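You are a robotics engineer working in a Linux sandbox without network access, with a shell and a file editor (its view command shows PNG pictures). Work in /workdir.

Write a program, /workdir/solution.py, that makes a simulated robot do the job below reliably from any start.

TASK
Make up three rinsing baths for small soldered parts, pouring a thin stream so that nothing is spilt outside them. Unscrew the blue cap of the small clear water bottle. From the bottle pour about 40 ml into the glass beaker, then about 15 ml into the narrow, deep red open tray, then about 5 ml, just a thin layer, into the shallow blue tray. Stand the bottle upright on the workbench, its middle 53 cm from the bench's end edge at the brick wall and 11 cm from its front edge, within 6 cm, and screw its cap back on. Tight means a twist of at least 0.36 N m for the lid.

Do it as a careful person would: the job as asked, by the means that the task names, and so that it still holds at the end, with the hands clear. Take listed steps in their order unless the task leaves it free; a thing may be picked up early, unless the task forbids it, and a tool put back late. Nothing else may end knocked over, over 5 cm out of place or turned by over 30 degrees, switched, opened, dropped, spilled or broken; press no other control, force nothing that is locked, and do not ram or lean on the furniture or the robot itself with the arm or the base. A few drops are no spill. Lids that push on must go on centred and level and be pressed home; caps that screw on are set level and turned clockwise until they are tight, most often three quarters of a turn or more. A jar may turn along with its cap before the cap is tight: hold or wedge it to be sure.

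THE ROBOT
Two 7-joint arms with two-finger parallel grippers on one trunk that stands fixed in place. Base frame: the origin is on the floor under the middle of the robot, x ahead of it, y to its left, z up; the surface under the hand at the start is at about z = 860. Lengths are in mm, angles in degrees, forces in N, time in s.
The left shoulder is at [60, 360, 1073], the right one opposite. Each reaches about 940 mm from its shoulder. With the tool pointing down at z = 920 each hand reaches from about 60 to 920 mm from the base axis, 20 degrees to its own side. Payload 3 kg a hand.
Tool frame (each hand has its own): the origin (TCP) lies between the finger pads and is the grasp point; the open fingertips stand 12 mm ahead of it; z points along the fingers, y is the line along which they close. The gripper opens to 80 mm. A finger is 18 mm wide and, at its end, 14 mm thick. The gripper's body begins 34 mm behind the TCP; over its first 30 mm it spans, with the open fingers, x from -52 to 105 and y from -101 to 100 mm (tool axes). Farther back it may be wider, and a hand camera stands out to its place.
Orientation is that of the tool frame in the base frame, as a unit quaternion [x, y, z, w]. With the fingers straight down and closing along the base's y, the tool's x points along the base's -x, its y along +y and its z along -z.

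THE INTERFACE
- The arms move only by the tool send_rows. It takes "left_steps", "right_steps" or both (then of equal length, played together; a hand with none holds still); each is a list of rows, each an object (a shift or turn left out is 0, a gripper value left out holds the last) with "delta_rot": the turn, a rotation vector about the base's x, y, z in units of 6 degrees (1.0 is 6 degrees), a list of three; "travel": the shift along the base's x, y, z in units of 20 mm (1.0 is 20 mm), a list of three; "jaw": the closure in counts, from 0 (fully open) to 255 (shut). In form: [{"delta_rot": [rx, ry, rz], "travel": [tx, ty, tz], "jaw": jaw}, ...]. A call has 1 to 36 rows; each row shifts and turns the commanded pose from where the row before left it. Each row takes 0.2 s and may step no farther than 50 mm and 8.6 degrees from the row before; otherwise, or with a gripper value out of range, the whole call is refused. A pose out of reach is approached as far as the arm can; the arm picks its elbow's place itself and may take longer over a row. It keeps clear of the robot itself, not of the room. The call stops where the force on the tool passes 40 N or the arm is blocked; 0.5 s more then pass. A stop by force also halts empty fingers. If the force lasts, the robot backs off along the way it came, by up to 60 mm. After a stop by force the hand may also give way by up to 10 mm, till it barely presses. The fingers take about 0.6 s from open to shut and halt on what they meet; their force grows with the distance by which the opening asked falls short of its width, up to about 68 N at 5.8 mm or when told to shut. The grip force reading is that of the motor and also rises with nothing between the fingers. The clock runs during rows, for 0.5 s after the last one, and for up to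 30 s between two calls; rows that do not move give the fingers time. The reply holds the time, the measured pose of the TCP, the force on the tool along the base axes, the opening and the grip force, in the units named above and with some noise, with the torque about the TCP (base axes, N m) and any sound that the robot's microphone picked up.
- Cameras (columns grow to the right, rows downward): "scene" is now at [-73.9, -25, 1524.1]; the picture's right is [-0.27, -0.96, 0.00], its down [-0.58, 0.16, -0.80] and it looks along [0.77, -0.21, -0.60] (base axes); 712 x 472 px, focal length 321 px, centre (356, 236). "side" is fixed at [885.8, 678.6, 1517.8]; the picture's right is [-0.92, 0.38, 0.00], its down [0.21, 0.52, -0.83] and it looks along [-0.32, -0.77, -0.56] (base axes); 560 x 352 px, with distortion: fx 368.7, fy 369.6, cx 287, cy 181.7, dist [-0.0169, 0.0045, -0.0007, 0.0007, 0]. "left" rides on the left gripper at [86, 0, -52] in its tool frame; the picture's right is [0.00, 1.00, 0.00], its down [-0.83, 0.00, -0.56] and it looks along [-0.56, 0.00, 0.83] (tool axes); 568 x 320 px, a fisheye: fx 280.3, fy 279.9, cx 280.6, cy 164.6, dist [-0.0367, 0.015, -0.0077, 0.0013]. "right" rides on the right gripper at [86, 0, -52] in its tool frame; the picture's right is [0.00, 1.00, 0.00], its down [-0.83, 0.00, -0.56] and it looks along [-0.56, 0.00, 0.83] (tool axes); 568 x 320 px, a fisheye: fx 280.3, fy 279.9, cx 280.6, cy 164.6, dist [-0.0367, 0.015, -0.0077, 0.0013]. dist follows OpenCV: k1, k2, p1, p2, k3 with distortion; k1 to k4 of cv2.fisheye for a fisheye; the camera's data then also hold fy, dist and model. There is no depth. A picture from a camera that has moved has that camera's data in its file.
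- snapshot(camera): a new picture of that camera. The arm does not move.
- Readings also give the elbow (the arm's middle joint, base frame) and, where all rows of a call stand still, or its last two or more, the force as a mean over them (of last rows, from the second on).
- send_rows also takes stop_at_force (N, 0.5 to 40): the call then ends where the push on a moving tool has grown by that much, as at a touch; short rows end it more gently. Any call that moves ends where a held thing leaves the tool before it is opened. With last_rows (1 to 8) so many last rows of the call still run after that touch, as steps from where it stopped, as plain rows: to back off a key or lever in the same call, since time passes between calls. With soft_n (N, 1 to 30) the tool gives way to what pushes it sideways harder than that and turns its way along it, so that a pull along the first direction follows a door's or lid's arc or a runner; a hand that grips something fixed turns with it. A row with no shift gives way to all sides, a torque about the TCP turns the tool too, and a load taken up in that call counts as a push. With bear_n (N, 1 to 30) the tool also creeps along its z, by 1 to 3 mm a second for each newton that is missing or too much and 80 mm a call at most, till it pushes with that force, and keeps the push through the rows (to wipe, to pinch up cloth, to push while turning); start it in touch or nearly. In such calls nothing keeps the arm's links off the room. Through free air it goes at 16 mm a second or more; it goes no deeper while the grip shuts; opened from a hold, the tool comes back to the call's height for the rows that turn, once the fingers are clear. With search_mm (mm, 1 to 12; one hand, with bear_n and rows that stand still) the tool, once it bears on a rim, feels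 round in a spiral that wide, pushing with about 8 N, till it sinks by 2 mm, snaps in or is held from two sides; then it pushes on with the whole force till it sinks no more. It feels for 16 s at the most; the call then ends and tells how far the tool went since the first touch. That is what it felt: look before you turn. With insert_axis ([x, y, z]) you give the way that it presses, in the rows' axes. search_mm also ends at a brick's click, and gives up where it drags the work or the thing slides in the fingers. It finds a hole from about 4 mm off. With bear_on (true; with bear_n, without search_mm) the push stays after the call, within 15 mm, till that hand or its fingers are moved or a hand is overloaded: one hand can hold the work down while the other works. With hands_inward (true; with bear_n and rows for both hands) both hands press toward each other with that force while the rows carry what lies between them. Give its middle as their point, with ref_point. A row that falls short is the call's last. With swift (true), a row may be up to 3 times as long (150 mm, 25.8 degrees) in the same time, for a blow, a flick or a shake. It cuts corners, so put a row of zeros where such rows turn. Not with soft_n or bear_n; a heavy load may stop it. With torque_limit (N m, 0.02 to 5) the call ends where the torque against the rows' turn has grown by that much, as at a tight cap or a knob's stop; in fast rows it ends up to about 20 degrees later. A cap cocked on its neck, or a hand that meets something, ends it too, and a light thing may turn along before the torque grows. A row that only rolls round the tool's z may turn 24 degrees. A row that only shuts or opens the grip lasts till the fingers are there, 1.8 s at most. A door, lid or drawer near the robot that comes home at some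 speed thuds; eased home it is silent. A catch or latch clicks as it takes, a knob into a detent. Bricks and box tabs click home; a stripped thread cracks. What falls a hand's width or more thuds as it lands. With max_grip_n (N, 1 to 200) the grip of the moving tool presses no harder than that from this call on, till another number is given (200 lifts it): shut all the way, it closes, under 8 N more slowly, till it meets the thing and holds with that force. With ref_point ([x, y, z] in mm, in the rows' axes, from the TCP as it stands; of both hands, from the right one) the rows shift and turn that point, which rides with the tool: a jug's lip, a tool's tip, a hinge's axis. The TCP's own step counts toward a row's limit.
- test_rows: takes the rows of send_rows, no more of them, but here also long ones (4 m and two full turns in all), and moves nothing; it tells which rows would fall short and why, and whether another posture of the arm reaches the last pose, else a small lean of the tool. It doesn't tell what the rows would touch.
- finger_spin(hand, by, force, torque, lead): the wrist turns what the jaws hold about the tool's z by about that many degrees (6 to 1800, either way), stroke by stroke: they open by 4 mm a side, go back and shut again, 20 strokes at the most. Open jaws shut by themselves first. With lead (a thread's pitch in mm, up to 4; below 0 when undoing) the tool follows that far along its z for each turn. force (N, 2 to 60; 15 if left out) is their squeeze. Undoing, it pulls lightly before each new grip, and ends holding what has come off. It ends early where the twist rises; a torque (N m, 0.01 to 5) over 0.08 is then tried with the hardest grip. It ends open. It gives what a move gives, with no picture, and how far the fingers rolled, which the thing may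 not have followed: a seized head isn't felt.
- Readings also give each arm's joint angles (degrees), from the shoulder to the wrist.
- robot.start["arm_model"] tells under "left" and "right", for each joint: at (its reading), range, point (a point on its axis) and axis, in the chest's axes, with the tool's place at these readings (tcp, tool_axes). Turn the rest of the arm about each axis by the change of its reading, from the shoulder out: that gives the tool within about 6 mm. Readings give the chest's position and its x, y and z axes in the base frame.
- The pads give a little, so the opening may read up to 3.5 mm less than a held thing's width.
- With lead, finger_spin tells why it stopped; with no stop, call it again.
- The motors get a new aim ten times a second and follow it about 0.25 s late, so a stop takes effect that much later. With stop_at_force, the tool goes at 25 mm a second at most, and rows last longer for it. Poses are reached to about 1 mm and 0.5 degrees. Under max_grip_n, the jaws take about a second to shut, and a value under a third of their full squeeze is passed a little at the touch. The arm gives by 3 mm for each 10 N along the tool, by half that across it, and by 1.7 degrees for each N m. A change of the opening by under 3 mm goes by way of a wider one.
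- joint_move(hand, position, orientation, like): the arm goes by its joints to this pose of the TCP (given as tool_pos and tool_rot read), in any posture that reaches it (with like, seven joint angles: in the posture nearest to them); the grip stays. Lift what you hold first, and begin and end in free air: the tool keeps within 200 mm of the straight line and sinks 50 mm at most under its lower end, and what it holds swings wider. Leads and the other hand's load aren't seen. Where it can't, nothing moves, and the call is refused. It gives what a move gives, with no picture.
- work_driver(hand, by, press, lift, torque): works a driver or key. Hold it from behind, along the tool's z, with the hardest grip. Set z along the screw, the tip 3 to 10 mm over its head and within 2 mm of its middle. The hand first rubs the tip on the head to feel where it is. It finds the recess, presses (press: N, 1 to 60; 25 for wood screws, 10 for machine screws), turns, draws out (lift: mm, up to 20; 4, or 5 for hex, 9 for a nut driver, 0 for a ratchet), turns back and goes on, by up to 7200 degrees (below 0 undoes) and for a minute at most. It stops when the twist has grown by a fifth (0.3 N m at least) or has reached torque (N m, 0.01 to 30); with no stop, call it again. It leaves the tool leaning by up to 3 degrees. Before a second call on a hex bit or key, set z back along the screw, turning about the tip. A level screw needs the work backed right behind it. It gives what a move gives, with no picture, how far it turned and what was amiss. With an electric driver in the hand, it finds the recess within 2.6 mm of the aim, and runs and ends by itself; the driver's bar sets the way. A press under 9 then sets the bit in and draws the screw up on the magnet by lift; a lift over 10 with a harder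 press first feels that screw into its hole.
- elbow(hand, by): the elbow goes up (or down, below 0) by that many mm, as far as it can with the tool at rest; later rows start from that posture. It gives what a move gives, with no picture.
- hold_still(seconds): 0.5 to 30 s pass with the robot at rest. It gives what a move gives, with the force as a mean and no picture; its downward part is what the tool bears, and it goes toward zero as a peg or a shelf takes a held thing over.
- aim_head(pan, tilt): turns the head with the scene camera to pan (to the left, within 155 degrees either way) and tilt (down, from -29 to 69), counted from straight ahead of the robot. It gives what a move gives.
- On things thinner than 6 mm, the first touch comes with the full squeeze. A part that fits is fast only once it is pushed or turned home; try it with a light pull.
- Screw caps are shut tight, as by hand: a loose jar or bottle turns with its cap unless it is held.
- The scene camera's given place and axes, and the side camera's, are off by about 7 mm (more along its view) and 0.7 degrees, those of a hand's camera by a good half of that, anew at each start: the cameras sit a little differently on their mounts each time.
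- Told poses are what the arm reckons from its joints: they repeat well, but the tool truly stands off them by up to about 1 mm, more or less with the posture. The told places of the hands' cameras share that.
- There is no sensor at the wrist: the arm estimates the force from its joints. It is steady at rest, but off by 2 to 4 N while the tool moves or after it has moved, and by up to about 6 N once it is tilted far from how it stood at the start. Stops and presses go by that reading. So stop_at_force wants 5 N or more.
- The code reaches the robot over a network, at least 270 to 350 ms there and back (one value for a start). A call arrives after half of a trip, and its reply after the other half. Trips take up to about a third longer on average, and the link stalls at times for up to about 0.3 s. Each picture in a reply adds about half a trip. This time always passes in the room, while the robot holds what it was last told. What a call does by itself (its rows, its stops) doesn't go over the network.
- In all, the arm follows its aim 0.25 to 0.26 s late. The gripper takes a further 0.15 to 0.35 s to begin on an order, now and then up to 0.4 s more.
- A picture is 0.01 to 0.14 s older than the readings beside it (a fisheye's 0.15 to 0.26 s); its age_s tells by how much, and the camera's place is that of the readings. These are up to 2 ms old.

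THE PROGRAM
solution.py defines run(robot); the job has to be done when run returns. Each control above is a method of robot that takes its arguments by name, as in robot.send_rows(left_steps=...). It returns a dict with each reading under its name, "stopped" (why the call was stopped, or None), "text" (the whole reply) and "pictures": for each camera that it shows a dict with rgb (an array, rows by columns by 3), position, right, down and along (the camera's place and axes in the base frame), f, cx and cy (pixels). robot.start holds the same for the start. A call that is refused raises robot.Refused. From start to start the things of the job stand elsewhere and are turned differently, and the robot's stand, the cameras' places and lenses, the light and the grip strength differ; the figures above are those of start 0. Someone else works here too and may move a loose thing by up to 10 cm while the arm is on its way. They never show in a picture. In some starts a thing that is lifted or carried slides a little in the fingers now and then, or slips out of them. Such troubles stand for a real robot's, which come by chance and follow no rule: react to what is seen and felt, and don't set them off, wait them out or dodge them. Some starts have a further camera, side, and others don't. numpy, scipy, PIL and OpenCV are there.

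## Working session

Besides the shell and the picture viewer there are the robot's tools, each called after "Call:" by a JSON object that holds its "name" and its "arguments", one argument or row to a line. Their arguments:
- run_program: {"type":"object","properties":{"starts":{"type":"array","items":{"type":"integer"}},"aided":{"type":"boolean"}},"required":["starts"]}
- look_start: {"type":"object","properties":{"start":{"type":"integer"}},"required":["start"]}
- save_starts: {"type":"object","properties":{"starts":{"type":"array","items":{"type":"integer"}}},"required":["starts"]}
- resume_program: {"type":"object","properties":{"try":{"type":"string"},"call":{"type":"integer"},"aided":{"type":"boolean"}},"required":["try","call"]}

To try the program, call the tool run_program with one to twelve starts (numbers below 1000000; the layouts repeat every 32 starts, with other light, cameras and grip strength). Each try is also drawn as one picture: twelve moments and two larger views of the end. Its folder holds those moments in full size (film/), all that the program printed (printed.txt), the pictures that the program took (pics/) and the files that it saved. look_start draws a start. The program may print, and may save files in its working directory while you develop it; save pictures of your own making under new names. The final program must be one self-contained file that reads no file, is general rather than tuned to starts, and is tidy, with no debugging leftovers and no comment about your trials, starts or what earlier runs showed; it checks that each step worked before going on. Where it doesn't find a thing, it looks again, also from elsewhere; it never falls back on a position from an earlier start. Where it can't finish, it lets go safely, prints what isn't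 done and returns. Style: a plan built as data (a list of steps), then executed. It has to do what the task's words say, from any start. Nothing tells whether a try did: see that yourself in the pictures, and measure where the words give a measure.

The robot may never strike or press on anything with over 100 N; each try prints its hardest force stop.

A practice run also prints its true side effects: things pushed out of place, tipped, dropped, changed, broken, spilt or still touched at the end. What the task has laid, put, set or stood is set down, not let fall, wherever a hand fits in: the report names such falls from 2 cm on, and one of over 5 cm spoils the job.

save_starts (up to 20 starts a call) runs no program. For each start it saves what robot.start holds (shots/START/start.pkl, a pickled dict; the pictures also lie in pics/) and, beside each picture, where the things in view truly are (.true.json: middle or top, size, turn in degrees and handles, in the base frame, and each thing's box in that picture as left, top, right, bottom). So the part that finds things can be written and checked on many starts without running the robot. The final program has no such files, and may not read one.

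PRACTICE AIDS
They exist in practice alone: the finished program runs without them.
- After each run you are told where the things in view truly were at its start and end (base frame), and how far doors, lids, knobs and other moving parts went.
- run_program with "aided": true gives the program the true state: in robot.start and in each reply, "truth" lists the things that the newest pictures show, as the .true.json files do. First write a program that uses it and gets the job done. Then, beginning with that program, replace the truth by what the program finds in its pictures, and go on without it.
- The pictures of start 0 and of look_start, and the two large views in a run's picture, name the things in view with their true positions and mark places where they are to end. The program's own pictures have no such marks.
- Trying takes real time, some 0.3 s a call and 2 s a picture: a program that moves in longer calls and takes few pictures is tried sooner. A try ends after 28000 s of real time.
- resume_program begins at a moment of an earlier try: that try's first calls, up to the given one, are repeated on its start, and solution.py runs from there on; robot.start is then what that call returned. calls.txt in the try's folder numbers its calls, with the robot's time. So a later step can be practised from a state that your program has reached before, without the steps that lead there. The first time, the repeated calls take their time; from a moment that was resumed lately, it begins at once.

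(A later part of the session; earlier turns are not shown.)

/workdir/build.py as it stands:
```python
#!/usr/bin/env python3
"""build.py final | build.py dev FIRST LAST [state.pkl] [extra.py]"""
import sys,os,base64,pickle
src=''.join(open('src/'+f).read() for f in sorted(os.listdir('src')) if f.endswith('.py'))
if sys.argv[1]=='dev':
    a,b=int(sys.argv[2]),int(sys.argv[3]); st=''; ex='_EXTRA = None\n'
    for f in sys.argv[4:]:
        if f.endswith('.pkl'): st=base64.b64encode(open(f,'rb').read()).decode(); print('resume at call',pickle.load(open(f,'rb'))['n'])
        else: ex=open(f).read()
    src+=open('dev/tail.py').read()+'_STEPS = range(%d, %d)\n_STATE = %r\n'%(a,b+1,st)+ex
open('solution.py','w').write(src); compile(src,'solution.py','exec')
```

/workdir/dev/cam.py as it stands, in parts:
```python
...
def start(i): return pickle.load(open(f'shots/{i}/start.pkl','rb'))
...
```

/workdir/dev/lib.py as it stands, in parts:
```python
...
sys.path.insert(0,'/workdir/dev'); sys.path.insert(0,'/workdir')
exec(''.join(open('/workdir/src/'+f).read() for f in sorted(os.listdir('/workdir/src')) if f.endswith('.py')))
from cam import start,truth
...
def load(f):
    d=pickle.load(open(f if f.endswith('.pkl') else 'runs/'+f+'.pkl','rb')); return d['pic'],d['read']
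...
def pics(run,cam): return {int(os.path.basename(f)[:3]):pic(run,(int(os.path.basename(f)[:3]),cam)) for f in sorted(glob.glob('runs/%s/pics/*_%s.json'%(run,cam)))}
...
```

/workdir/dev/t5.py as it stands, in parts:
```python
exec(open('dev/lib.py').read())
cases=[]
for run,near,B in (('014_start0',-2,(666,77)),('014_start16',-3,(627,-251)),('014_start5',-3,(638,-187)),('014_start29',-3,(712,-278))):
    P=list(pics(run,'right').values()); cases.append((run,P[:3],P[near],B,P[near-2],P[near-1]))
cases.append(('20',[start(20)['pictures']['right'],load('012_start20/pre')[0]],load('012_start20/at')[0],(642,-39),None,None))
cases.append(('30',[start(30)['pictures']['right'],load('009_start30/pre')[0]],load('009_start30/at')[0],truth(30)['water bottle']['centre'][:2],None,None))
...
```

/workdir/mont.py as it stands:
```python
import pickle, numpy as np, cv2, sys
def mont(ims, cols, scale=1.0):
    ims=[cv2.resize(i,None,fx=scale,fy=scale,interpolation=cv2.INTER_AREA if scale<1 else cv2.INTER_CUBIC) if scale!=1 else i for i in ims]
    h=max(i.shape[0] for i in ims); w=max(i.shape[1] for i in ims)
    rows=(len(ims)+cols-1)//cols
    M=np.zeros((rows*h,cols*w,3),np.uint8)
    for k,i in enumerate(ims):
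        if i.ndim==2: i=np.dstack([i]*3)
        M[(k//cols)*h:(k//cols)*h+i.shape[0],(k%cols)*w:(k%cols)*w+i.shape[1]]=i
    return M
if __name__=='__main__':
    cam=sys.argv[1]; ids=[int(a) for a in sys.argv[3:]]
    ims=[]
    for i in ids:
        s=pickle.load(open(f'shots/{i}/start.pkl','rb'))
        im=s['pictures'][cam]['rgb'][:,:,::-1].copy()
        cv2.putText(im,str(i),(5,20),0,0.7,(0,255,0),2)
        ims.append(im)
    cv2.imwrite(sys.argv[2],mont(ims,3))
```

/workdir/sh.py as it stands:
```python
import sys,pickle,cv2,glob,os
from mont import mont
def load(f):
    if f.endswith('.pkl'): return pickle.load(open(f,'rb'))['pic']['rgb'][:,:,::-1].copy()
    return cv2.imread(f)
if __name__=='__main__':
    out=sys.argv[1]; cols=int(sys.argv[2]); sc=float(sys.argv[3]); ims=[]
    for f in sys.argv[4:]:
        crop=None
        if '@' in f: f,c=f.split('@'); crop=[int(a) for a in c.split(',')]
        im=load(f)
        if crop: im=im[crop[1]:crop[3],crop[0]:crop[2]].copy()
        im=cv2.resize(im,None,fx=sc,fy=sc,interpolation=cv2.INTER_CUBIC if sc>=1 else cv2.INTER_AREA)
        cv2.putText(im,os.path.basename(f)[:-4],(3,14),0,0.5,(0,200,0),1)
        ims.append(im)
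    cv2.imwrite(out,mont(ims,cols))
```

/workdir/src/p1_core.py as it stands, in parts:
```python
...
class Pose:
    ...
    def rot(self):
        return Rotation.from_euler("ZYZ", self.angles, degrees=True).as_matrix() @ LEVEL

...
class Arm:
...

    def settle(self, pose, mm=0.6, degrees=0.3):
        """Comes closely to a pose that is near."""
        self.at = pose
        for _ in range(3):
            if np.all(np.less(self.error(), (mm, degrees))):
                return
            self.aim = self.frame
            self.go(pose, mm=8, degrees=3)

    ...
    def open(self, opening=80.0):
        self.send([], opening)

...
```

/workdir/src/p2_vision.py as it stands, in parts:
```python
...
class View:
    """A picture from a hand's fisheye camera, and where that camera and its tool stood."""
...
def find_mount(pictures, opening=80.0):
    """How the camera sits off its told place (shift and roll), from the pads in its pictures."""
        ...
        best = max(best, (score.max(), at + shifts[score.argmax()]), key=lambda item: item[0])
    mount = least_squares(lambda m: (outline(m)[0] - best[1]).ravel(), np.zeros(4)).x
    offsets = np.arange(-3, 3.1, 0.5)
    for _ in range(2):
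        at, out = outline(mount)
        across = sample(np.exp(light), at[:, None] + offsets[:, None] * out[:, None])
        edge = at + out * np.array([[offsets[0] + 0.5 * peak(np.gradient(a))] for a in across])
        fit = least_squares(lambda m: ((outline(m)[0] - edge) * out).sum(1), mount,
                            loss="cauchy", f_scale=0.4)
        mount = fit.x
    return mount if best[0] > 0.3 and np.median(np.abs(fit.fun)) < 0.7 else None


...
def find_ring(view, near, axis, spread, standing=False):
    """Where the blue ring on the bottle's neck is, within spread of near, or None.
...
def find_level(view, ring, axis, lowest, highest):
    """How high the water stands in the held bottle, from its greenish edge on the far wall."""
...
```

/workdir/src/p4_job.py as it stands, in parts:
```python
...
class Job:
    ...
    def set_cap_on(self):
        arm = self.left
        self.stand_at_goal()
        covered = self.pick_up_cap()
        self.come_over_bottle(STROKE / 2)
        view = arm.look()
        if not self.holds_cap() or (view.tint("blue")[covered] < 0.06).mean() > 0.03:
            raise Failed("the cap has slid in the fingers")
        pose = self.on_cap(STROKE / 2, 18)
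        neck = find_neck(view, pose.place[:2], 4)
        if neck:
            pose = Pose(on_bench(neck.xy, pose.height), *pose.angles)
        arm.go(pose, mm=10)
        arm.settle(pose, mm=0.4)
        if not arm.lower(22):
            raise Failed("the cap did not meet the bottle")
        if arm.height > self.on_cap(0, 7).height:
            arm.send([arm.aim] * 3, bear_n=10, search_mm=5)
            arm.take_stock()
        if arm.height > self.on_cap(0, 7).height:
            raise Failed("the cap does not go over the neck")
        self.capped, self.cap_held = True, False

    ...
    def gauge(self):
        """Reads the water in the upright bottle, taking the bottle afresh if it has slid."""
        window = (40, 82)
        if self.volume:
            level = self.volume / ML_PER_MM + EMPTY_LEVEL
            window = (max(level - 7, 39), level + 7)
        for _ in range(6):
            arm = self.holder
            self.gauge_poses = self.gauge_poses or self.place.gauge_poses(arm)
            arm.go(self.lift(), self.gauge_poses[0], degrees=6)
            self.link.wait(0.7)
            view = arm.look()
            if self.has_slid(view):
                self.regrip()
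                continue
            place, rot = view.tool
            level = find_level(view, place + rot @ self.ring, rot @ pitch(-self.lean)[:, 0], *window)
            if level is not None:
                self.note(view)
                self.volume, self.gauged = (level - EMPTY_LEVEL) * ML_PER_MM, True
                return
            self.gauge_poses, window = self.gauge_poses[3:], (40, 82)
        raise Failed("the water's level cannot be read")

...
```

```bash
cd /workdir && cat > dev/t6.py <<'E'
exec(open('dev/lib.py').read().replace("if f.endswith('.py')))","if f.endswith('.py')).replace('loss=\"cauchy\", f_scale=0.4)','loss=\"soft_l1\", f_scale=0.5); RES[:]=[fit.fun]'))"))
RES=[]
S=[[start(i)['pictures'][c]] for i in range(0,40,2) for c in ('left','right')]
for run in ('014_start0','014_start16','014_start5','014_start29'):
    for c in ('left','right'): S.append(list(pics(run,c).values())[:3])
np.set_printoptions(linewidth=200,suppress=True)
for a in eval(sys.argv[1]):
    PAD_TIP,PAD_ROOT,PAD_THICK,PAD_HALF=a; R=[];M=[]
    for p in S:
        m=find_mount(p)
        if m is not None: R.append(RES[0]); M.append(m)
    R=np.array(R).reshape(len(R),2,7,3); print(a,len(R),np.mean(M,0).round(2),np.std(M,0).round(2))
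    print(np.median(R,0).transpose(0,2,1).reshape(6,7).round(2)); print(np.median(np.abs(R-np.median(R,0)),0).mean(1).round(2))
E
time python3 dev/t6.py "[(10.2,-5.3,9,9),(10.2,-4.5,9,9)]"
```

```text
(10.2, -5.3, 9, 9) 37 [-0.13  0.09  0.71 -0.03] [2.64 1.84 3.8  0.34]
[[ 0.68  0.66  0.71  0.47  0.51  0.55  0.51]
 [ 0.91  0.87  0.8   0.66  0.58  0.61  0.67]
 [-0.1  -0.15 -0.08 -0.04 -0.07 -0.03 -0.03]
 [ 0.75  0.57  0.47  0.47  0.36  0.5   0.58]
 [ 0.51  0.46  0.47  0.33  0.39  0.36  0.31]
 [-0.25 -0.12 -0.1  -0.05 -0.08  0.04  0.06]]
[[0.26 0.37 0.1 ]
 [0.48 0.51 0.09]]
(10.2, -4.5, 9, 9) 47 [ 0.01  0.02  0.48 -0.03] [2.58 1.84 3.89 0.33]
[[ 0.04  0.02  0.02 -0.03 -0.1  -0.1  -0.13]
 [ 0.08  0.02  0.02 -0.12 -0.16 -0.16 -0.22]
 [-0.02 -0.01 -0.01 -0.04 -0.01  0.06  0.04]
 [ 0.19  0.05  0.08  0.01 -0.07 -0.07 -0.05]
 [ 0.11  0.11 -0.02 -0.05  0.05 -0.09 -0.12]
 [-0.11 -0.07 -0.03  0.02  0.03  0.07  0.13]]
[[0.21 0.2  0.1 ]
 [0.25 0.25 0.09]]
real	0m15.566s
user	0m15.281s
sys	0m0.368s
```

```bash
cd /workdir && sed -i 's/PAD_HALF, PAD_TIP, PAD_ROOT, PAD_THICK = .*/PAD_HALF, PAD_TIP, PAD_ROOT, PAD_THICK = 9.0, 10.2, -4.5, 9.0/; s/loss="cauchy", f_scale=0.4)/loss="soft_l1", f_scale=0.4)/' src/p2_vision.py && sed -i 's/PAD_TIP,PAD_ROOT,PAD_THICK,PAD_HALF=a;/RING_CORE,RING_TUBE=a;/; s/(666,77)/(666.4,81)/' dev/t5.py && python3 dev/t5.py "[(13.1,0.95),(13.6,1.0),(13.2,1.4)]"; python3 sh.py v/a.png 2 4 runs/012_start20/open.pkl@180,20,380,130 runs/014_start29/pics/027_right.png@180,20,380,130 runs/014_start29/pics/025_right.png@180,20,380,130 runs/014_start0/pics/0*5_right.png@180,20,380,130
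```

```text
(13.1, 0.95)
   014_start0 [ 4.1 -1.9 -0.9  0.4] [ 0.9  8.3 -3.7]  [8.1 0.5] [ 8. -0.] [8.5 0.6] [8.7 0.2]
   014_start16 [-0.8 -0.2 -7.4  0.3] [ 2.1  0.4 -2.3]  [0.8 3.6] [1.  3.2] [0.9 4.9] [1.1 3.6]
   014_start5 [-1.5 -0.4 -2.  -0.4] [ 0.7  1.3 -3.8]  [-0.4  0.7] [-0.2  0.2] [ 0.7 -0.3] [ 0.8 -0.7]
   014_start29 [ 0.6 -2.   4.5  0.1] [ 0.7 -0.6 -2. ]  [-0.2  0.6] [-0.2  0.3] [-0.2 -0.3] [-0.2 -0.1]
   20 [ 0.4  2.3 -1.6 -0.4] [ 0.7 -0.3 -2.2] 
   30 [-0.7 -2.5  4.4  0.4] [ 0.6 -0.2 -0.7] 
  mean [ 0.94  1.48 -2.44] sd [0.53 3.12 1.07]
(13.6, 1.0)
   014_start0 [ 4.1 -1.9 -0.9  0.4] [ 0.2  8.4 -1.4]  [8.1 0.5] [8.  0.6] [8.5 0.6] [8.6 1. ]
   014_start16 [-0.8 -0.2 -7.4  0.3] [1.3 0.4 0. ]  [0.8 3.6] [0.9 3.8] [0.9 4.9] [1.  4.4]
   014_start5 [-1.5 -0.4 -2.  -0.4] [-0.   1.4 -1.5]  [-0.4  0.7] [-0.2  0.8] [ 0.7 -0.3] [0.7 0.1]
   014_start29 [ 0.6 -2.   4.5  0.1] [ 0.1 -0.6  0.4]  [-0.2  0.6] [-0.2  1. ] [-0.2 -0.3] [-0.1  0.6]
   20 [ 0.4  2.3 -1.6 -0.4] [ 0.1 -0.3 -0.1] 
   30 [-0.7 -2.5  4.4  0.4] [-0.1 -0.2  1.1] 
  mean [ 0.26  1.51 -0.26] sd [0.5  3.14 0.93]
(13.2, 1.4)
   014_start0 [ 4.1 -1.9 -0.9  0.4] [ 1.   8.4 -2.6]  [8.1 0.5] [8.  0.7] [8.5 0.6] [8.6 1.4]
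   014_start16 [-0.8 -0.2 -7.4  0.3] [ 1.7  0.4 -0.3]  [0.8 3.6] [0.9 3.9] [0.9 4.9] [1.1 4.9]
   014_start5 [-1.5 -0.4 -2.  -0.4] [ 0.4  1.4 -2. ]  [-0.4  0.7] [-0.2  0.9] [ 0.7 -0.3] [0.8 0.5]
   014_start29 [ 0.6 -2.   4.5  0.1] [ 0.6 -0.6 -0.3]  [-0.2  0.6] [-0.2  1.1] [-0.2 -0.3] [-0.1  1.1]
   20 [ 0.4  2.3 -1.6 -0.4] [ 0.5 -0.3 -0.5] 
   30 [-0.7 -2.5  4.4  0.4] [ 0.1 -0.2  1. ] 
  mean [ 0.74  1.5  -0.81] sd [0.51 3.15 1.19][ WARN:0@0.026] global loadsave.cpp:275 findDecoder imread_('runs/014_start0/pics/0*5_right.png'): can't open/read file: check file path/integrity
Traceback (most recent call last):
  File "/workdir/sh.py", line 12, in <module>
    if crop: im=im[crop[1]:crop[3],crop[0]:crop[2]].copy()
                ~~^^^^^^^^^^^^^^^^^^^^^^^^^^^^^^^^^
TypeError: 'NoneType' object is not subscriptable
```

View /workdir/v/a.png

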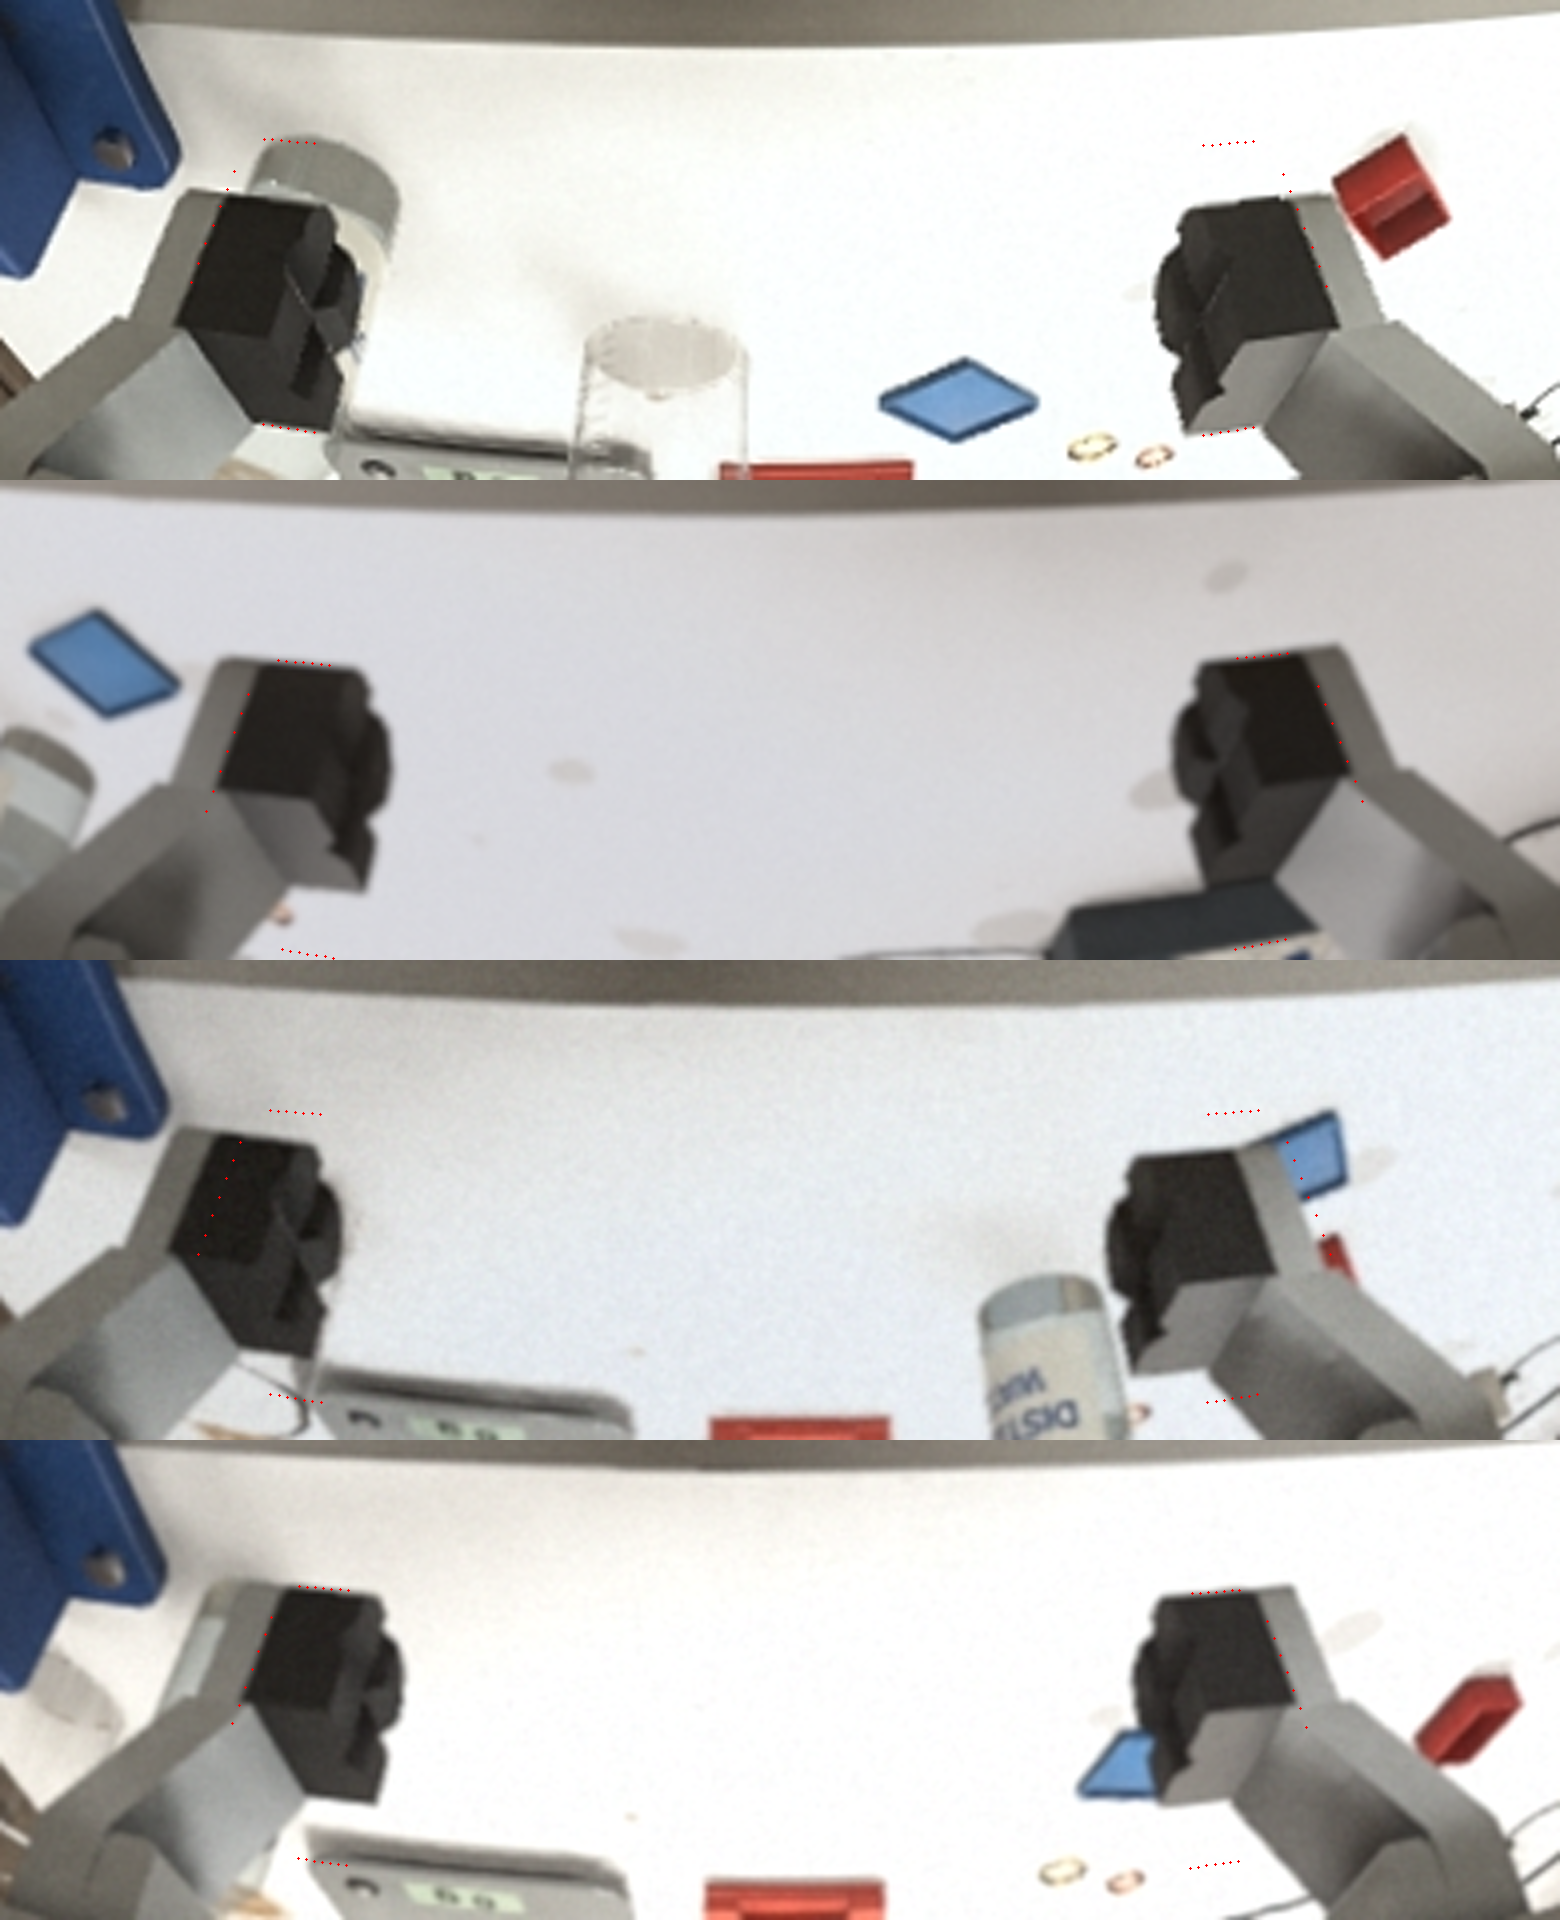

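```bash
cd /workdir && ls runs/014_start0/film runs/014_start0/pics | tr '\n' ' '; cat runs/014_start0/calls.txt | sed -n 14,32p; python3 sh.py v/a.png 3 1.5 $(ls runs/014_start0/film/*.png | sed -n 6,11p | sed 's/$/@130,130,400,330/')
```

```text
runs/014_start0/film: 00_0s.png 01_6s.png 02_12s.png 03_18s.png 04_28s.png 05_35s.png 06_41s.png 07_47s.png 08_57s.png 09_63s.png 10_71s.png 11_71s.png  runs/014_start0/pics: 000_left.json 000_left.png 000_right.json 000_right.png 000_scene.json 000_scene.png 000_side.json 000_side.png 002_left.json 002_left.png 005_left.json 005_left.png 009_right.json 009_right.png 011_right.json 011_right.png 014_right.json 014_right.png 016_right.json 016_right.png 020_left.json 020_left.png 035_right.json 035_right.png 037_right.json 037_right.png 040_right.json 040_right.png 046_right.json 046_right.png 14 28.4 s send_rows
15 32.6 s send_rows
16 32.9 s snapshot
17 35.4 s send_rows
18 36.4 s send_rows
19 37.5 s send_rows
20 38.5 s send_rows
21 40.9 s send_rows
22 43.5 s send_rows
23 45.6 s send_rows
24 47.4 s send_rows
25 51.3 s send_rows
26 56.6 s send_rows
27 56.9 s snapshot
28 60.0 s send_rows
29 60.2 s snapshot
30 62.9 s send_rows
31 63.2 s snapshot
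32 65.1 s send_rows
```

View /workdir/v/a.png

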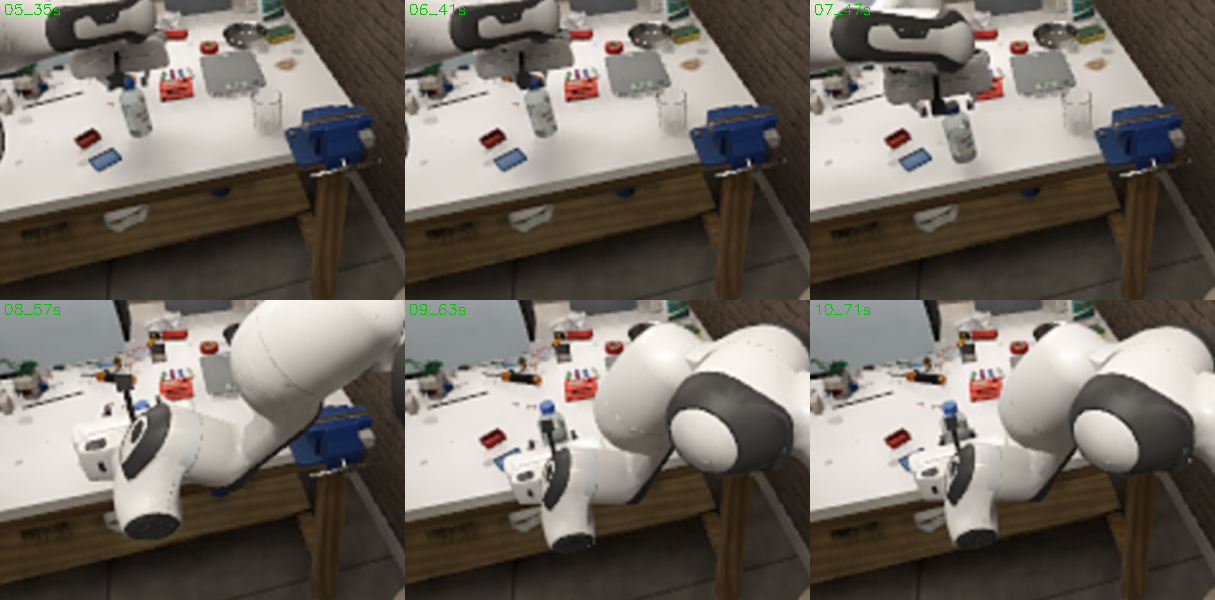

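```bash
cd /workdir && sed -i 's/RING_CORE, RING_TUBE, INNER_RADIUS = .*/RING_CORE, RING_TUBE, INNER_RADIUS = 13.65, 1.0, 26.5/' src/p2_vision.py && cat > dev/t7.py <<'E'
exec(open('dev/lib.py').read())
m=find_mount([start(20)['pictures']['right'],load('012_start20/pre')[0]])
V=np.array([166,153,135,125,101,97,75])-16; X=[]
for n in range(7):
    s=''
    for ab in 'ab':
        for j in (0,1):
            try: p=load('013_start20/g%d%s_%d'%(n,ab,j))[0]
            except: continue
            v=View(p,m); pl,rot=v.tool; r=find_ring(v,pl+rot@[68.3,0,0],rot[:,0],4)
            e=V[n]/2.272+4.9; l=find_level(v,r,rot[:,0],e-5,e+5)
            s+=' %s %s'%(((r-pl)@rot).round(1),l and round(l,2))
            if l and n<6: X.append((l,V[n]))
    print(V[n],s)
X=np.array(X); k=np.polyfit(*X.T,1); print(k,-k[1]/k[0],(np.polyval(k,X[:,0])-X[:,1]).round(1))
E
python3 dev/t7.py
```

```text
150  [68.5  0.2 -0.1] 70.34 [68.5  0.2 -0.1] 70.31
137  [68.5  0.2 -0.1] 64.72 [68.5  0.1 -0.2] 64.74 [68.1  0.2 -0.6] 64.28 [68.1  0.2 -0.6] 64.29
119  [68.1  0.2 -0.7] 56.03 [68.1  0.2 -0.6] 55.95 [68.2  0.3  0. ] 55.66 [68.2  0.3  0. ] 55.66
109  [68.2  0.2  0.1] 51.09 [68.2  0.2  0.1] 51.3 [68.6  0.5  0.1] 51.31 [68.6  0.5  0.1] 51.25
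85  [68.6  0.5  0.2] 40.56 [68.6  0.5  0.2] 40.7 [68.2  0.7 -0.6] 41.12 [68.2  0.7 -0.5] 41.22
81  [68.2  0.6 -0.4] 39.42 [68.2  0.6 -0.4] 39.2 [68.4  0.2 -0.2] 38.6 [68.4  0.2 -0.2] 38.59
59  [68.3  0.2 -0.1] 34.44 [68.4  0.2 -0.1] 34.46 [68.4  0.4 -1.3] 35.14 [68.4  0.4 -1.3] 35.14
[ 2.20311772 -4.61588427] 2.0951600629383504 [ 0.4  0.3  1.   1.   0.   0.  -0.2 -0.3 -1.  -1.  -1.1 -0.6 -0.6 -0.7
 -0.3  0.   1.   1.2  1.2  0.8 -0.6 -0.6]
```

```bash
cd /workdir && sed -i 's/ML_PER_MM, EMPTY_LEVEL = .*/ML_PER_MM, EMPTY_LEVEL = 2.206, 2.1/' src/p3_plan.py && sed -i 's/max(level - 7, 39)/max(level - 7, 37.5)/' src/p4_job.py && sed -i 's/def settle(self, pose, mm=0.6, degrees=0.3)/def settle(self, pose, mm=1.0, degrees=0.5)/' src/p1_core.py && sed -i 's/arm.settle(pose, mm=0.4)/arm.settle(pose, mm=0.6)/' src/p4_job.py && python3 build.py dev 0 10
```

```text
(no output)
```

Call:
{"name": "run_program", "arguments": {
  "starts": [20,7]
}}

```text
start 20: the program ran to its end; ended at 564 s after 290 calls; force stops 0; side effects: none; picture: runs/015_start20/film.png
truly, at the start (base frame, mm): water bottle middle [642.0, -39.0, 934.0], turned 53.0 degrees; lab beaker middle [715.0, -414.0, 907.0], turned -58.0 degrees; small red tray middle [809.0, 235.0, 870.0], turned -127.0 degrees; blue load tray middle [734.0, -49.0, 864.0], turned -109.0 degrees; workbench right end top [730.0, -220.0, 860.0], turned -90.0 degrees; lid middle [642.0, -39.0, 1003.0], turned 53.0 degrees; vice jaw middle [494.0, -420.0, 930.0], slid to 0.0 (shut 0.0, open 80.0); vice screw bar middle [420.0, -420.0, 906.0], turned to 0.0 degrees (shut 0.0, open 200.0); copper wire coil middle [853.0, 82.0, 862.0], turned 90.0 degrees; solder coil middle [923.0, 345.0, 917.0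], turned -118.0 degrees; brass wire coil middle [830.0, 44.0, 862.0], turned 130.0 degrees; crane boom middle [970.0, 296.0, 952.0], turned to -0.0 degrees (shut 0.0, open 360.0)
truly, at the end (base frame, mm): water bottle middle [649.0, -17.0, 934.0], turned 53.0 degrees; lab beaker middle [715.0, -414.0, 907.0], turned -58.0 degrees; small red tray middle [809.0, 235.0, 870.0], turned -127.0 degrees; blue load tray middle [734.0, -49.0, 864.0], turned -109.0 degrees; workbench right end top [730.0, -220.0, 860.0], turned -90.0 degrees; vice jaw middle [494.0, -420.0, 930.0], slid to 0.0 (shut 0.0, open 80.0); vice screw bar middle [420.0, -420.0, 906.0], turned to 0.0 degrees (shut 0.0, open 200.0); lid middle [609.0, 303.0, 868.0], turned 2.0 degrees
truly, parts that move: vice jaw slides from 0 (shut) to 80 (open) mm: 0 at the start, 0 to 0 on the way, 0 at the end; vice screw bar turns from 0 (shut) to 200 (open) degrees: 0 at the start, 0 to 0 on the way, 0 at the end; crane boom turns from 0 (shut) to 360 (open) degrees: -0 at the start, -0 to -0 on the way, -0 at the end; parts scale tare button slides from 0 (shut) to 2 (open) mm: -0 at the start, -0 to -0 on the way, -0 at the end; test button slides from 0 (shut) to 3 (open) mm: -0 at the start, -0 to -0 on the way, -0 at the end; hook down button slides from 0 (shut) to 3 (open) mm: -0 at the start, -0 to -0 on the way, -0 at the end; crane hook turns from -100 (shut) to 100 (open) degrees: -0 at the start, -0 to -0 on the way, -0 at the end; hoist line turns from -80 (shut) to 80 (open) degrees: -0 at the start, -0 to -0 on the way, -0 at the end
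9|15 bench [539.5, -547.0] 0.1 {'red tray': ([808.0, 235.1], -36, 3.0), 'blue tray': ([735.4, -47.6], 73, 3.4), 'bottle': ([641.3, -37.0], -1, 2.4), 'beaker': ([714.2, -413.2], 0, 3.3)}
37|85   gauge 152.2 ring [67.31, 0.33, -0.58]
46|116   stream from 152.2 want 38.9 reck 38.9 lean 0.32 ready 0.0 err 0.05 [36, 29]
49|121   gauge 120.1 ring [67.33, 0.32, -0.58]
58|144   stream from 120.1 want 7.5 reck 7.5 lean 0.32 ready -5.0 err 0.27 [9, 15]
61|150   gauge 117.4 ring [67.36, 0.29, -0.62]
70|173   stream from 117.4 want 4.8 reck 4.9 lean 0.32 ready -9.8 err -0.11 [9, 18]
73|179   gauge 113.1 ring [67.44, 0.29, -0.78]
39.1 ml are in the beaker.
92|216   gauge 109.5 ring [68.1, -0.03, 1.29]
Could not pour 15 ml into the red tray: the red tray did not get its water.
162|340   gauge 109.3 ring [68.09, 0.42, 0.72]
Could not pour 15 ml into the red tray: the red tray did not get its water.
232|462   gauge 109.0 ring [68.39, 0.39, 0.07]
Could not pour 15 ml into the red tray: the red tray did not get its water.
NOT DONE pour 15 ml into the red tray
0:0/0s 1:9/15s 2:18/33s 3:29/67s 4:34/80s 5:73/179s end 290/563s real 1619s

start 7: the program ran to its end; ended at 445 s after 224 calls; force stops 0; side effects: none; picture: runs/015_start7/film.png
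truly, at the start (base frame, mm): water bottle middle [674.0, -77.0, 934.0], turned 164.0 degrees; lab beaker middle [736.0, -354.0, 907.0], turned -12.0 degrees; small red tray middle [744.0, 152.0, 870.0], turned -136.0 degrees; blue load tray middle [736.0, 58.0, 864.0], turned -6.0 degrees; workbench right end top [780.0, -220.0, 860.0], turned -90.0 degrees; lid middle [674.0, -77.0, 1003.0], turned 164.0 degrees; vice jaw middle [544.0, -420.0, 930.0], slid to 0.0 (shut 0.0, open 80.0); vice screw bar middle [470.0, -420.0, 906.0], turned to 0.0 degrees (shut 0.0, open 200.0)
truly, at the end (base frame, mm): water bottle middle [658.0, -65.0, 934.0], turned -167.0 degrees; lab beaker middle [736.0, -354.0, 907.0], turned -12.0 degrees; small red tray middle [744.0, 152.0, 870.0], turned -136.0 degrees; blue load tray middle [736.0, 58.0, 864.0], turned -6.0 degrees; workbench right end top [780.0, -220.0, 860.0], turned -90.0 degrees; vice jaw middle [544.0, -420.0, 930.0], slid to 0.0 (shut 0.0, open 80.0); vice screw bar middle [470.0, -420.0, 906.0], turned to 0.0 degrees (shut 0.0, open 200.0)
truly, parts that move: vice jaw slides from 0 (shut) to 80 (open) mm: 0 at the start, 0 to 0 on the way, 0 at the end; vice screw bar turns from 0 (shut) to 200 (open) degrees: 0 at the start, 0 to 0 on the way, 0 at the end; crane boom turns from 0 (shut) to 360 (open) degrees: -0 at the start, -0 to -0 on the way, -0 at the end; parts scale tare button slides from 0 (shut) to 2 (open) mm: -0 at the start, -0 to -0 on the way, -0 at the end; test button slides from 0 (shut) to 3 (open) mm: -0 at the start, -0 to -0 on the way, -0 at the end; crane hook turns from -100 (shut) to 100 (open) degrees: -0 at the start, -0 to -0 on the way, -0 at the end; hoist line slides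 from -44 (shut) to 69 (open) mm: 0 at the start, 0 to 0 on the way, 0 at the end; hook down button slides from 0 (shut) to 3 (open) mm: -0 at the start, -0 to -0 on the way, -0 at the end
9|14 bench [587.0, -554.5] -0.2 {'red tray': ([744.3, 149.6], -46, 2.1), 'blue tray': ([735.5, 55.4], -6, 2.4), 'bottle': ([672.3, -76.9], 1, 2.9), 'beaker': ([736.7, -355.0], 0, 2.4)}
37|84   gauge 150.2 ring [68.62, 0.58, -1.32]
46|116   stream from 150.2 want 38.9 reck 38.1 lean 0.00 ready 0.0 err -0.22 [36, 36]
49|121   gauge 112.5 ring [68.61, 0.64, -1.39]
37.7 ml are in the beaker.
65|150   search ('red tray',)
Could not pour 15 ml into the red tray: the bottle cannot be brought to the red tray.
96|211   gauge 111.8 ring [67.94, 0.34, 1.1]
Could not pour 15 ml into the red tray: the red tray did not get its water.
166|339   gauge 110.8 ring [68.04, 0.5, -0.59]
Could not pour 15 ml into the red tray: the red tray did not get its water.
NOT DONE pour 15 ml into the red tray
0:0/0s 1:9/14s 2:18/33s 3:29/66s 4:34/79s 5:49/121s end 224/444s real 1261s
```

```bash
cd /workdir && awk '$1>=92 && $1<=102' runs/015_start20/log.txt | cut -c1-170; echo; awk '$1>=49 && $1<=75' runs/015_start7/log.txt | grep -v "None)$" | cut -c1-200; ls runs/015_start20/pics | grep png | tr '\n' ' '
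```

```text
  92  216.3 snapshot left 
  92  216.3   find_ring ([548.9, 123.8, 1143.3], [68.1, -0.03, 1.29])
  92  216.3   find_level (np.float64(51.74), np.float64(109.5))
  92  216.3   find_thing ('beaker', ([761.0, -31.7], 0, 7.1))
  92  216.3   find_thing ('red tray', None)
  92  216.3   find_thing ('blue tray', None)
  92  216.3   find_thing ('cap', None)
  92  216.3   gauge 109.5 ring [68.1, -0.03, 1.29]
  93  216.3 test_rows  
  93  216.3   feasible ('left', -27, np.int64(0), 32)
  94  222.8 l 12  [615.6, 193.6, 1070.5] F [-0.6, -0.4, 0.2] M [-0.08, 0.0, -0.15] w 54.7 J [99.0, -37.0, -84.0, 134.0, -71.0, 22.0, -143.0]  
  95  222.8 snapshot left 
  95  222.8   find_thing ('beaker', None)
  95  222.8   find_thing ('red tray', ([811.3, 236.5], -37, 2.5))
  95  222.8   find_thing ('blue tray', ([735.5, -47.4], 71, 2.6))
  95  222.8   find_thing ('cap', None)
  96  227.0 l 13  [730.5, 277.8, 945.4] F [-0.2, -1.4, 0.2] M [0.12, -0.06, -0.02] w 54.7 J [123.0, -53.0, -110.0, 111.0, -66.0, 37.0, -164.0]  
  97  227.0 snapshot left 
  97  227.0   find_ring ([785.5, 249.8, 972.1], [68.01, -0.02, 1.4])
  97  227.0   shows_bath False
  98  230.0 l 8  [738.2, 274.4, 1070.5] F [-1.0, 0.3, -0.4] M [0.01, -0.11, -0.19] w 54.7 J [113.0, -49.0, -99.0, 113.0, -65.0, 30.0, -164.0]  
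  99  230.0 test_rows  
  99  230.0   feasible ('left', -27, np.int64(0), 32)
 100  232.8 l 7  [618.6, 195.2, 1070.1] F [0.0, -0.4, -0.2] M [0.02, 0.02, -0.23] w 54.7 J [100.0, -37.0, -85.0, 134.0, -70.0, 22.0, -144.0]  
 101  232.8 snapshot left 
 101  232.8   find_thing ('beaker', ([810.8, 440.5], 0, 7.8))
 101  232.8   find_thing ('red tray', ([810.9, 236.2], -38, 2.2))
 101  232.8   find_thing ('blue tray', ([735.0, -47.4], 71, 2.7))
 101  232.8   find_thing ('cap', None)
 102  237.0 l 13  [729.9, 277.5, 945.6] F [-1.3, -0.7, 1.0] M [0.07, -0.14, -0.15] w 54.7 J [123.0, -53.0, -110.0, 111.0, -66.0, 37.0, -164.0]  

  49  121.9 snapshot right 
  49  121.9   find_ring ([556.6, -163.8, 1143.6], [68.61, 0.64, -1.39])
  49  121.9   find_level (np.float64(53.1), np.float64(112.5))
  49  121.9   find_thing ('beaker', ([741.6, -352.9], 0, 3.9))
  49  121.9   find_thing ('red tray', ([749.9, 159.1], -48, 4.4))
  49  121.9   find_thing ('blue tray', ([741.7, 63.3], -6, 3.4))
  49  121.9   gauge 112.5 ring [68.61, 0.64, -1.39]
  49  121.9 STEP 5 pour 15 ml into the red tray
  50  121.9 test_rows  
  50  121.9   feasible ('right', 7, np.int64(15), 32)
  51  126.9 r 12  [609.3, 8.5, 1067.8] F [-1.4, 3.8, -3.1] M [-0.08, -0.51, -0.31] w 54.0 J [11.0, 9.0, 19.0, 124.0, -35.0, 6.0, -129.0]  
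  52  126.9 snapshot right 
  52  126.9   find_thing ('cap', ([662.3, 299.1], 7, 2.9))
  53  130.6 r 10  [579.7, 256.5, 1067.4] F [-0.3, 1.2, -4.6] M [0.51, -0.38, -0.14] w 54.0 J [37.0, 33.0, 17.0, 86.0, -50.0, 29.0, -107.0]  
  54  130.6 snapshot right 
  54  130.6   find_thing ('red tray', ([746.4, 152.5], -47, 2.1))
  54  130.6   find_thing ('blue tray', ([737.3, 58.2], -7, 2.5))
  55  134.8 r 13  [656.3, 142.0, 941.3] F [2.0, 2.5, -3.4] M [0.1, 0.03, -0.05] w 54.0 J [18.0, 42.0, 25.0, 91.0, -36.0, 24.0, -128.0]  
  56  134.8 snapshot right 
  56  134.8   find_ring ([718.0, 149.6, 971.2], [68.42, 0.67, -1.24])
  56  134.8   shows_bath False
  57  137.8 r 8  [665.3, 143.6, 1067.7] F [1.3, 0.7, -2.5] M [0.23, 0.12, -0.07] w 54.0 J [22.0, 30.0, 20.0, 94.0, -44.0, 20.0, -120.0]  
  58  137.8 test_rows  
  58  137.8   feasible ('right', -33, np.int64(30), 32)
  59  140.7 r 8  [553.3, 130.9, 1068.6] F [-0.5, 1.4, -3.2] M [0.29, -0.41, -0.16] w 54.0 J [41.0, 14.0, 6.0, 111.0, -68.0, 32.0, -58.0]  
  60  140.7 snapshot right 
  60  140.7   find_thing ('beaker', ([886.0, 377.1], 0, 12.7))
  60  140.7   find_thing ('blue tray', ([739.5, 59.2], -6, 2.2))
  61  143.3 r 5  [462.4, 101.5, 1068.8] F [0.6, 2.3, -2.4] M [0.13, -0.24, -0.21] w 54.0 J [44.0, 2.0, 9.0, 126.0, -70.0, 34.0, -50.0]  
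  62  143.3 snapshot right 
  62  143.3   find_thing ('beaker', ([859.9, 366.5], 0, 14.3))
  62  143.3   find_thing ('cap', ([668.0, 303.6], -2, 4.2))
  63  147.2 r 11  [559.0, -164.5, 1075.5] F [0.8, 3.5, -5.3] M [0.2, -0.56, -0.53] w 54.0 J [31.0, -8.0, 2.0, 149.0, -130.0, 62.0, -29.0]  
  64  150.8 l 14  [628.6, 124.2, 1120.1] F [-1.4, 0.9, 1.4] M [0.06, -0.2, 0.04] w 50.0 J [18.0, 10.0, 4.0, 98.0, -1.0, 72.0, 23.0]  
  65  150.8 snapshot left 
  65  150.8   find_thing ('beaker', ([810.0, -37.8], 0, 7.5))
  65  150.8   find_thing ('red tray', ([743.5, 149.8], -46, 2.2))
  65  150.8   find_thing ('blue tray', ([734.9, 55.8], -6, 2.5))
  65  150.8   find_thing ('cap', ([659.4, 292.8], -1, 2.3))
  65  150.8   search ('red tray',)
  66  155.3 l 14  [429.1, 459.0, 1230.4] F [0.2, 0.5, 0.6] M [0.1, -0.16, 0.17] w 50.0 J [13.0, -34.0, -21.0, 126.0, -11.0, 87.0, -93.0]  
  67  155.3 test_rows  
  67  155.3   feasible ('right', 7, np.int64(15), 32)
  68  159.0 r 12  [609.7, 9.2, 1068.7] F [0.0, 1.9, -4.2] M [0.17, -0.21, -0.17] w 54.0 J [17.0, 9.0, 14.0, 125.0, -30.0, 5.0, -133.0]  
  69  159.0 snapshot right 
  69  159.0   find_thing ('beaker', ([607.9, 60.6], 0, 2.7))
  69  159.0   find_thing ('cap', ([662.8, 298.9], -3, 2.8))
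  70  162.6 r 10  [579.9, 257.3, 1068.4] F [-1.5, 3.0, -2.0] M [0.11, -0.38, -0.33] w 54.0 J [43.0, 33.0, 10.0, 86.0, -43.0, 27.0, -110.0]  
  71  162.6 snapshot right 
  71  162.6   find_thing ('red tray', ([746.3, 152.7], -47, 2.1))
  71  162.6   find_thing ('blue tray', ([737.3, 58.5], -6, 2.5))
  72  166.8 r 13  [657.4, 142.6, 941.4] F [-1.2, 3.1, -2.8] M [0.07, -0.36, -0.21] w 54.0 J [22.0, 40.0, 21.0, 92.0, -29.0, 23.0, -131.0]  
  73  166.8 snapshot right 
  73  166.8   find_ring ([719.4, 149.0, 971.8], [68.25, 0.71, -1.27])
  73  166.8   shows_bath False
  74  169.8 r 8  [668.1, 143.7, 1068.1] F [0.4, 3.7, -2.4] M [-0.1, -0.1, -0.26] w 54.0 J [28.0, 29.0, 13.0, 94.0, -36.0, 19.0, -125.0]  
  75  171.5 l 1  [429.4, 458.9, 1230.2] F [-1.4, 1.7, 0.0] M [-0.11, -0.08, 0.05] w 79.9 J [13.0, -34.0, -21.0, 126.0, -12.0, 87.0, -94.0]  
000_left.png 000_right.png 000_scene.png 000_side.png 002_left.png 005_left.png 009_right.png 011_right.png 014_right.png 016_right.png 019_right.png 022_right.png 043_left.png 048_right.png 052_right.png 055_right.png 065_right.png 069_right.png 071_right.png 080_right.png 084_right.png 086_right.png 095_right.png 097_right.png 106_left.png 108_left.png 110_left.png 113_left.png 117_left.png 120_left.png 123_left.png 127_left.png 129_left.png 134_left.png 136_left.png 141_left.png 143_left.png 147_left.png 150_left.png 154_left.png 156_left.png 161_left.png 163_left.png 167_left.png 169_left.png 176_left.png 184_left.png 186_left.png 188_left.png 192_left.png 195_left.png 198_left.png 200_left.png 205_left.png 207_left.png 211_left.png 213_left.png 218_left.png 220_left.png 224_left.png 226_left.png 231_left.png 233_left.png 237_left.png 239_left.png 244_left.png 246_left.png 252_left.png 260_left.png 262_left.png 264_left.png 267_left.png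 271_left.png 274_left.png 276_left.png 280_left.png 282_left.png 286_left.png 289_left.png 293_left.png 295_left.png 299_left.png 301_left.png 306_left.png 308_left.png 312_left.png 314_left.png 318_left.png 320_left.png 327_left.png 
```

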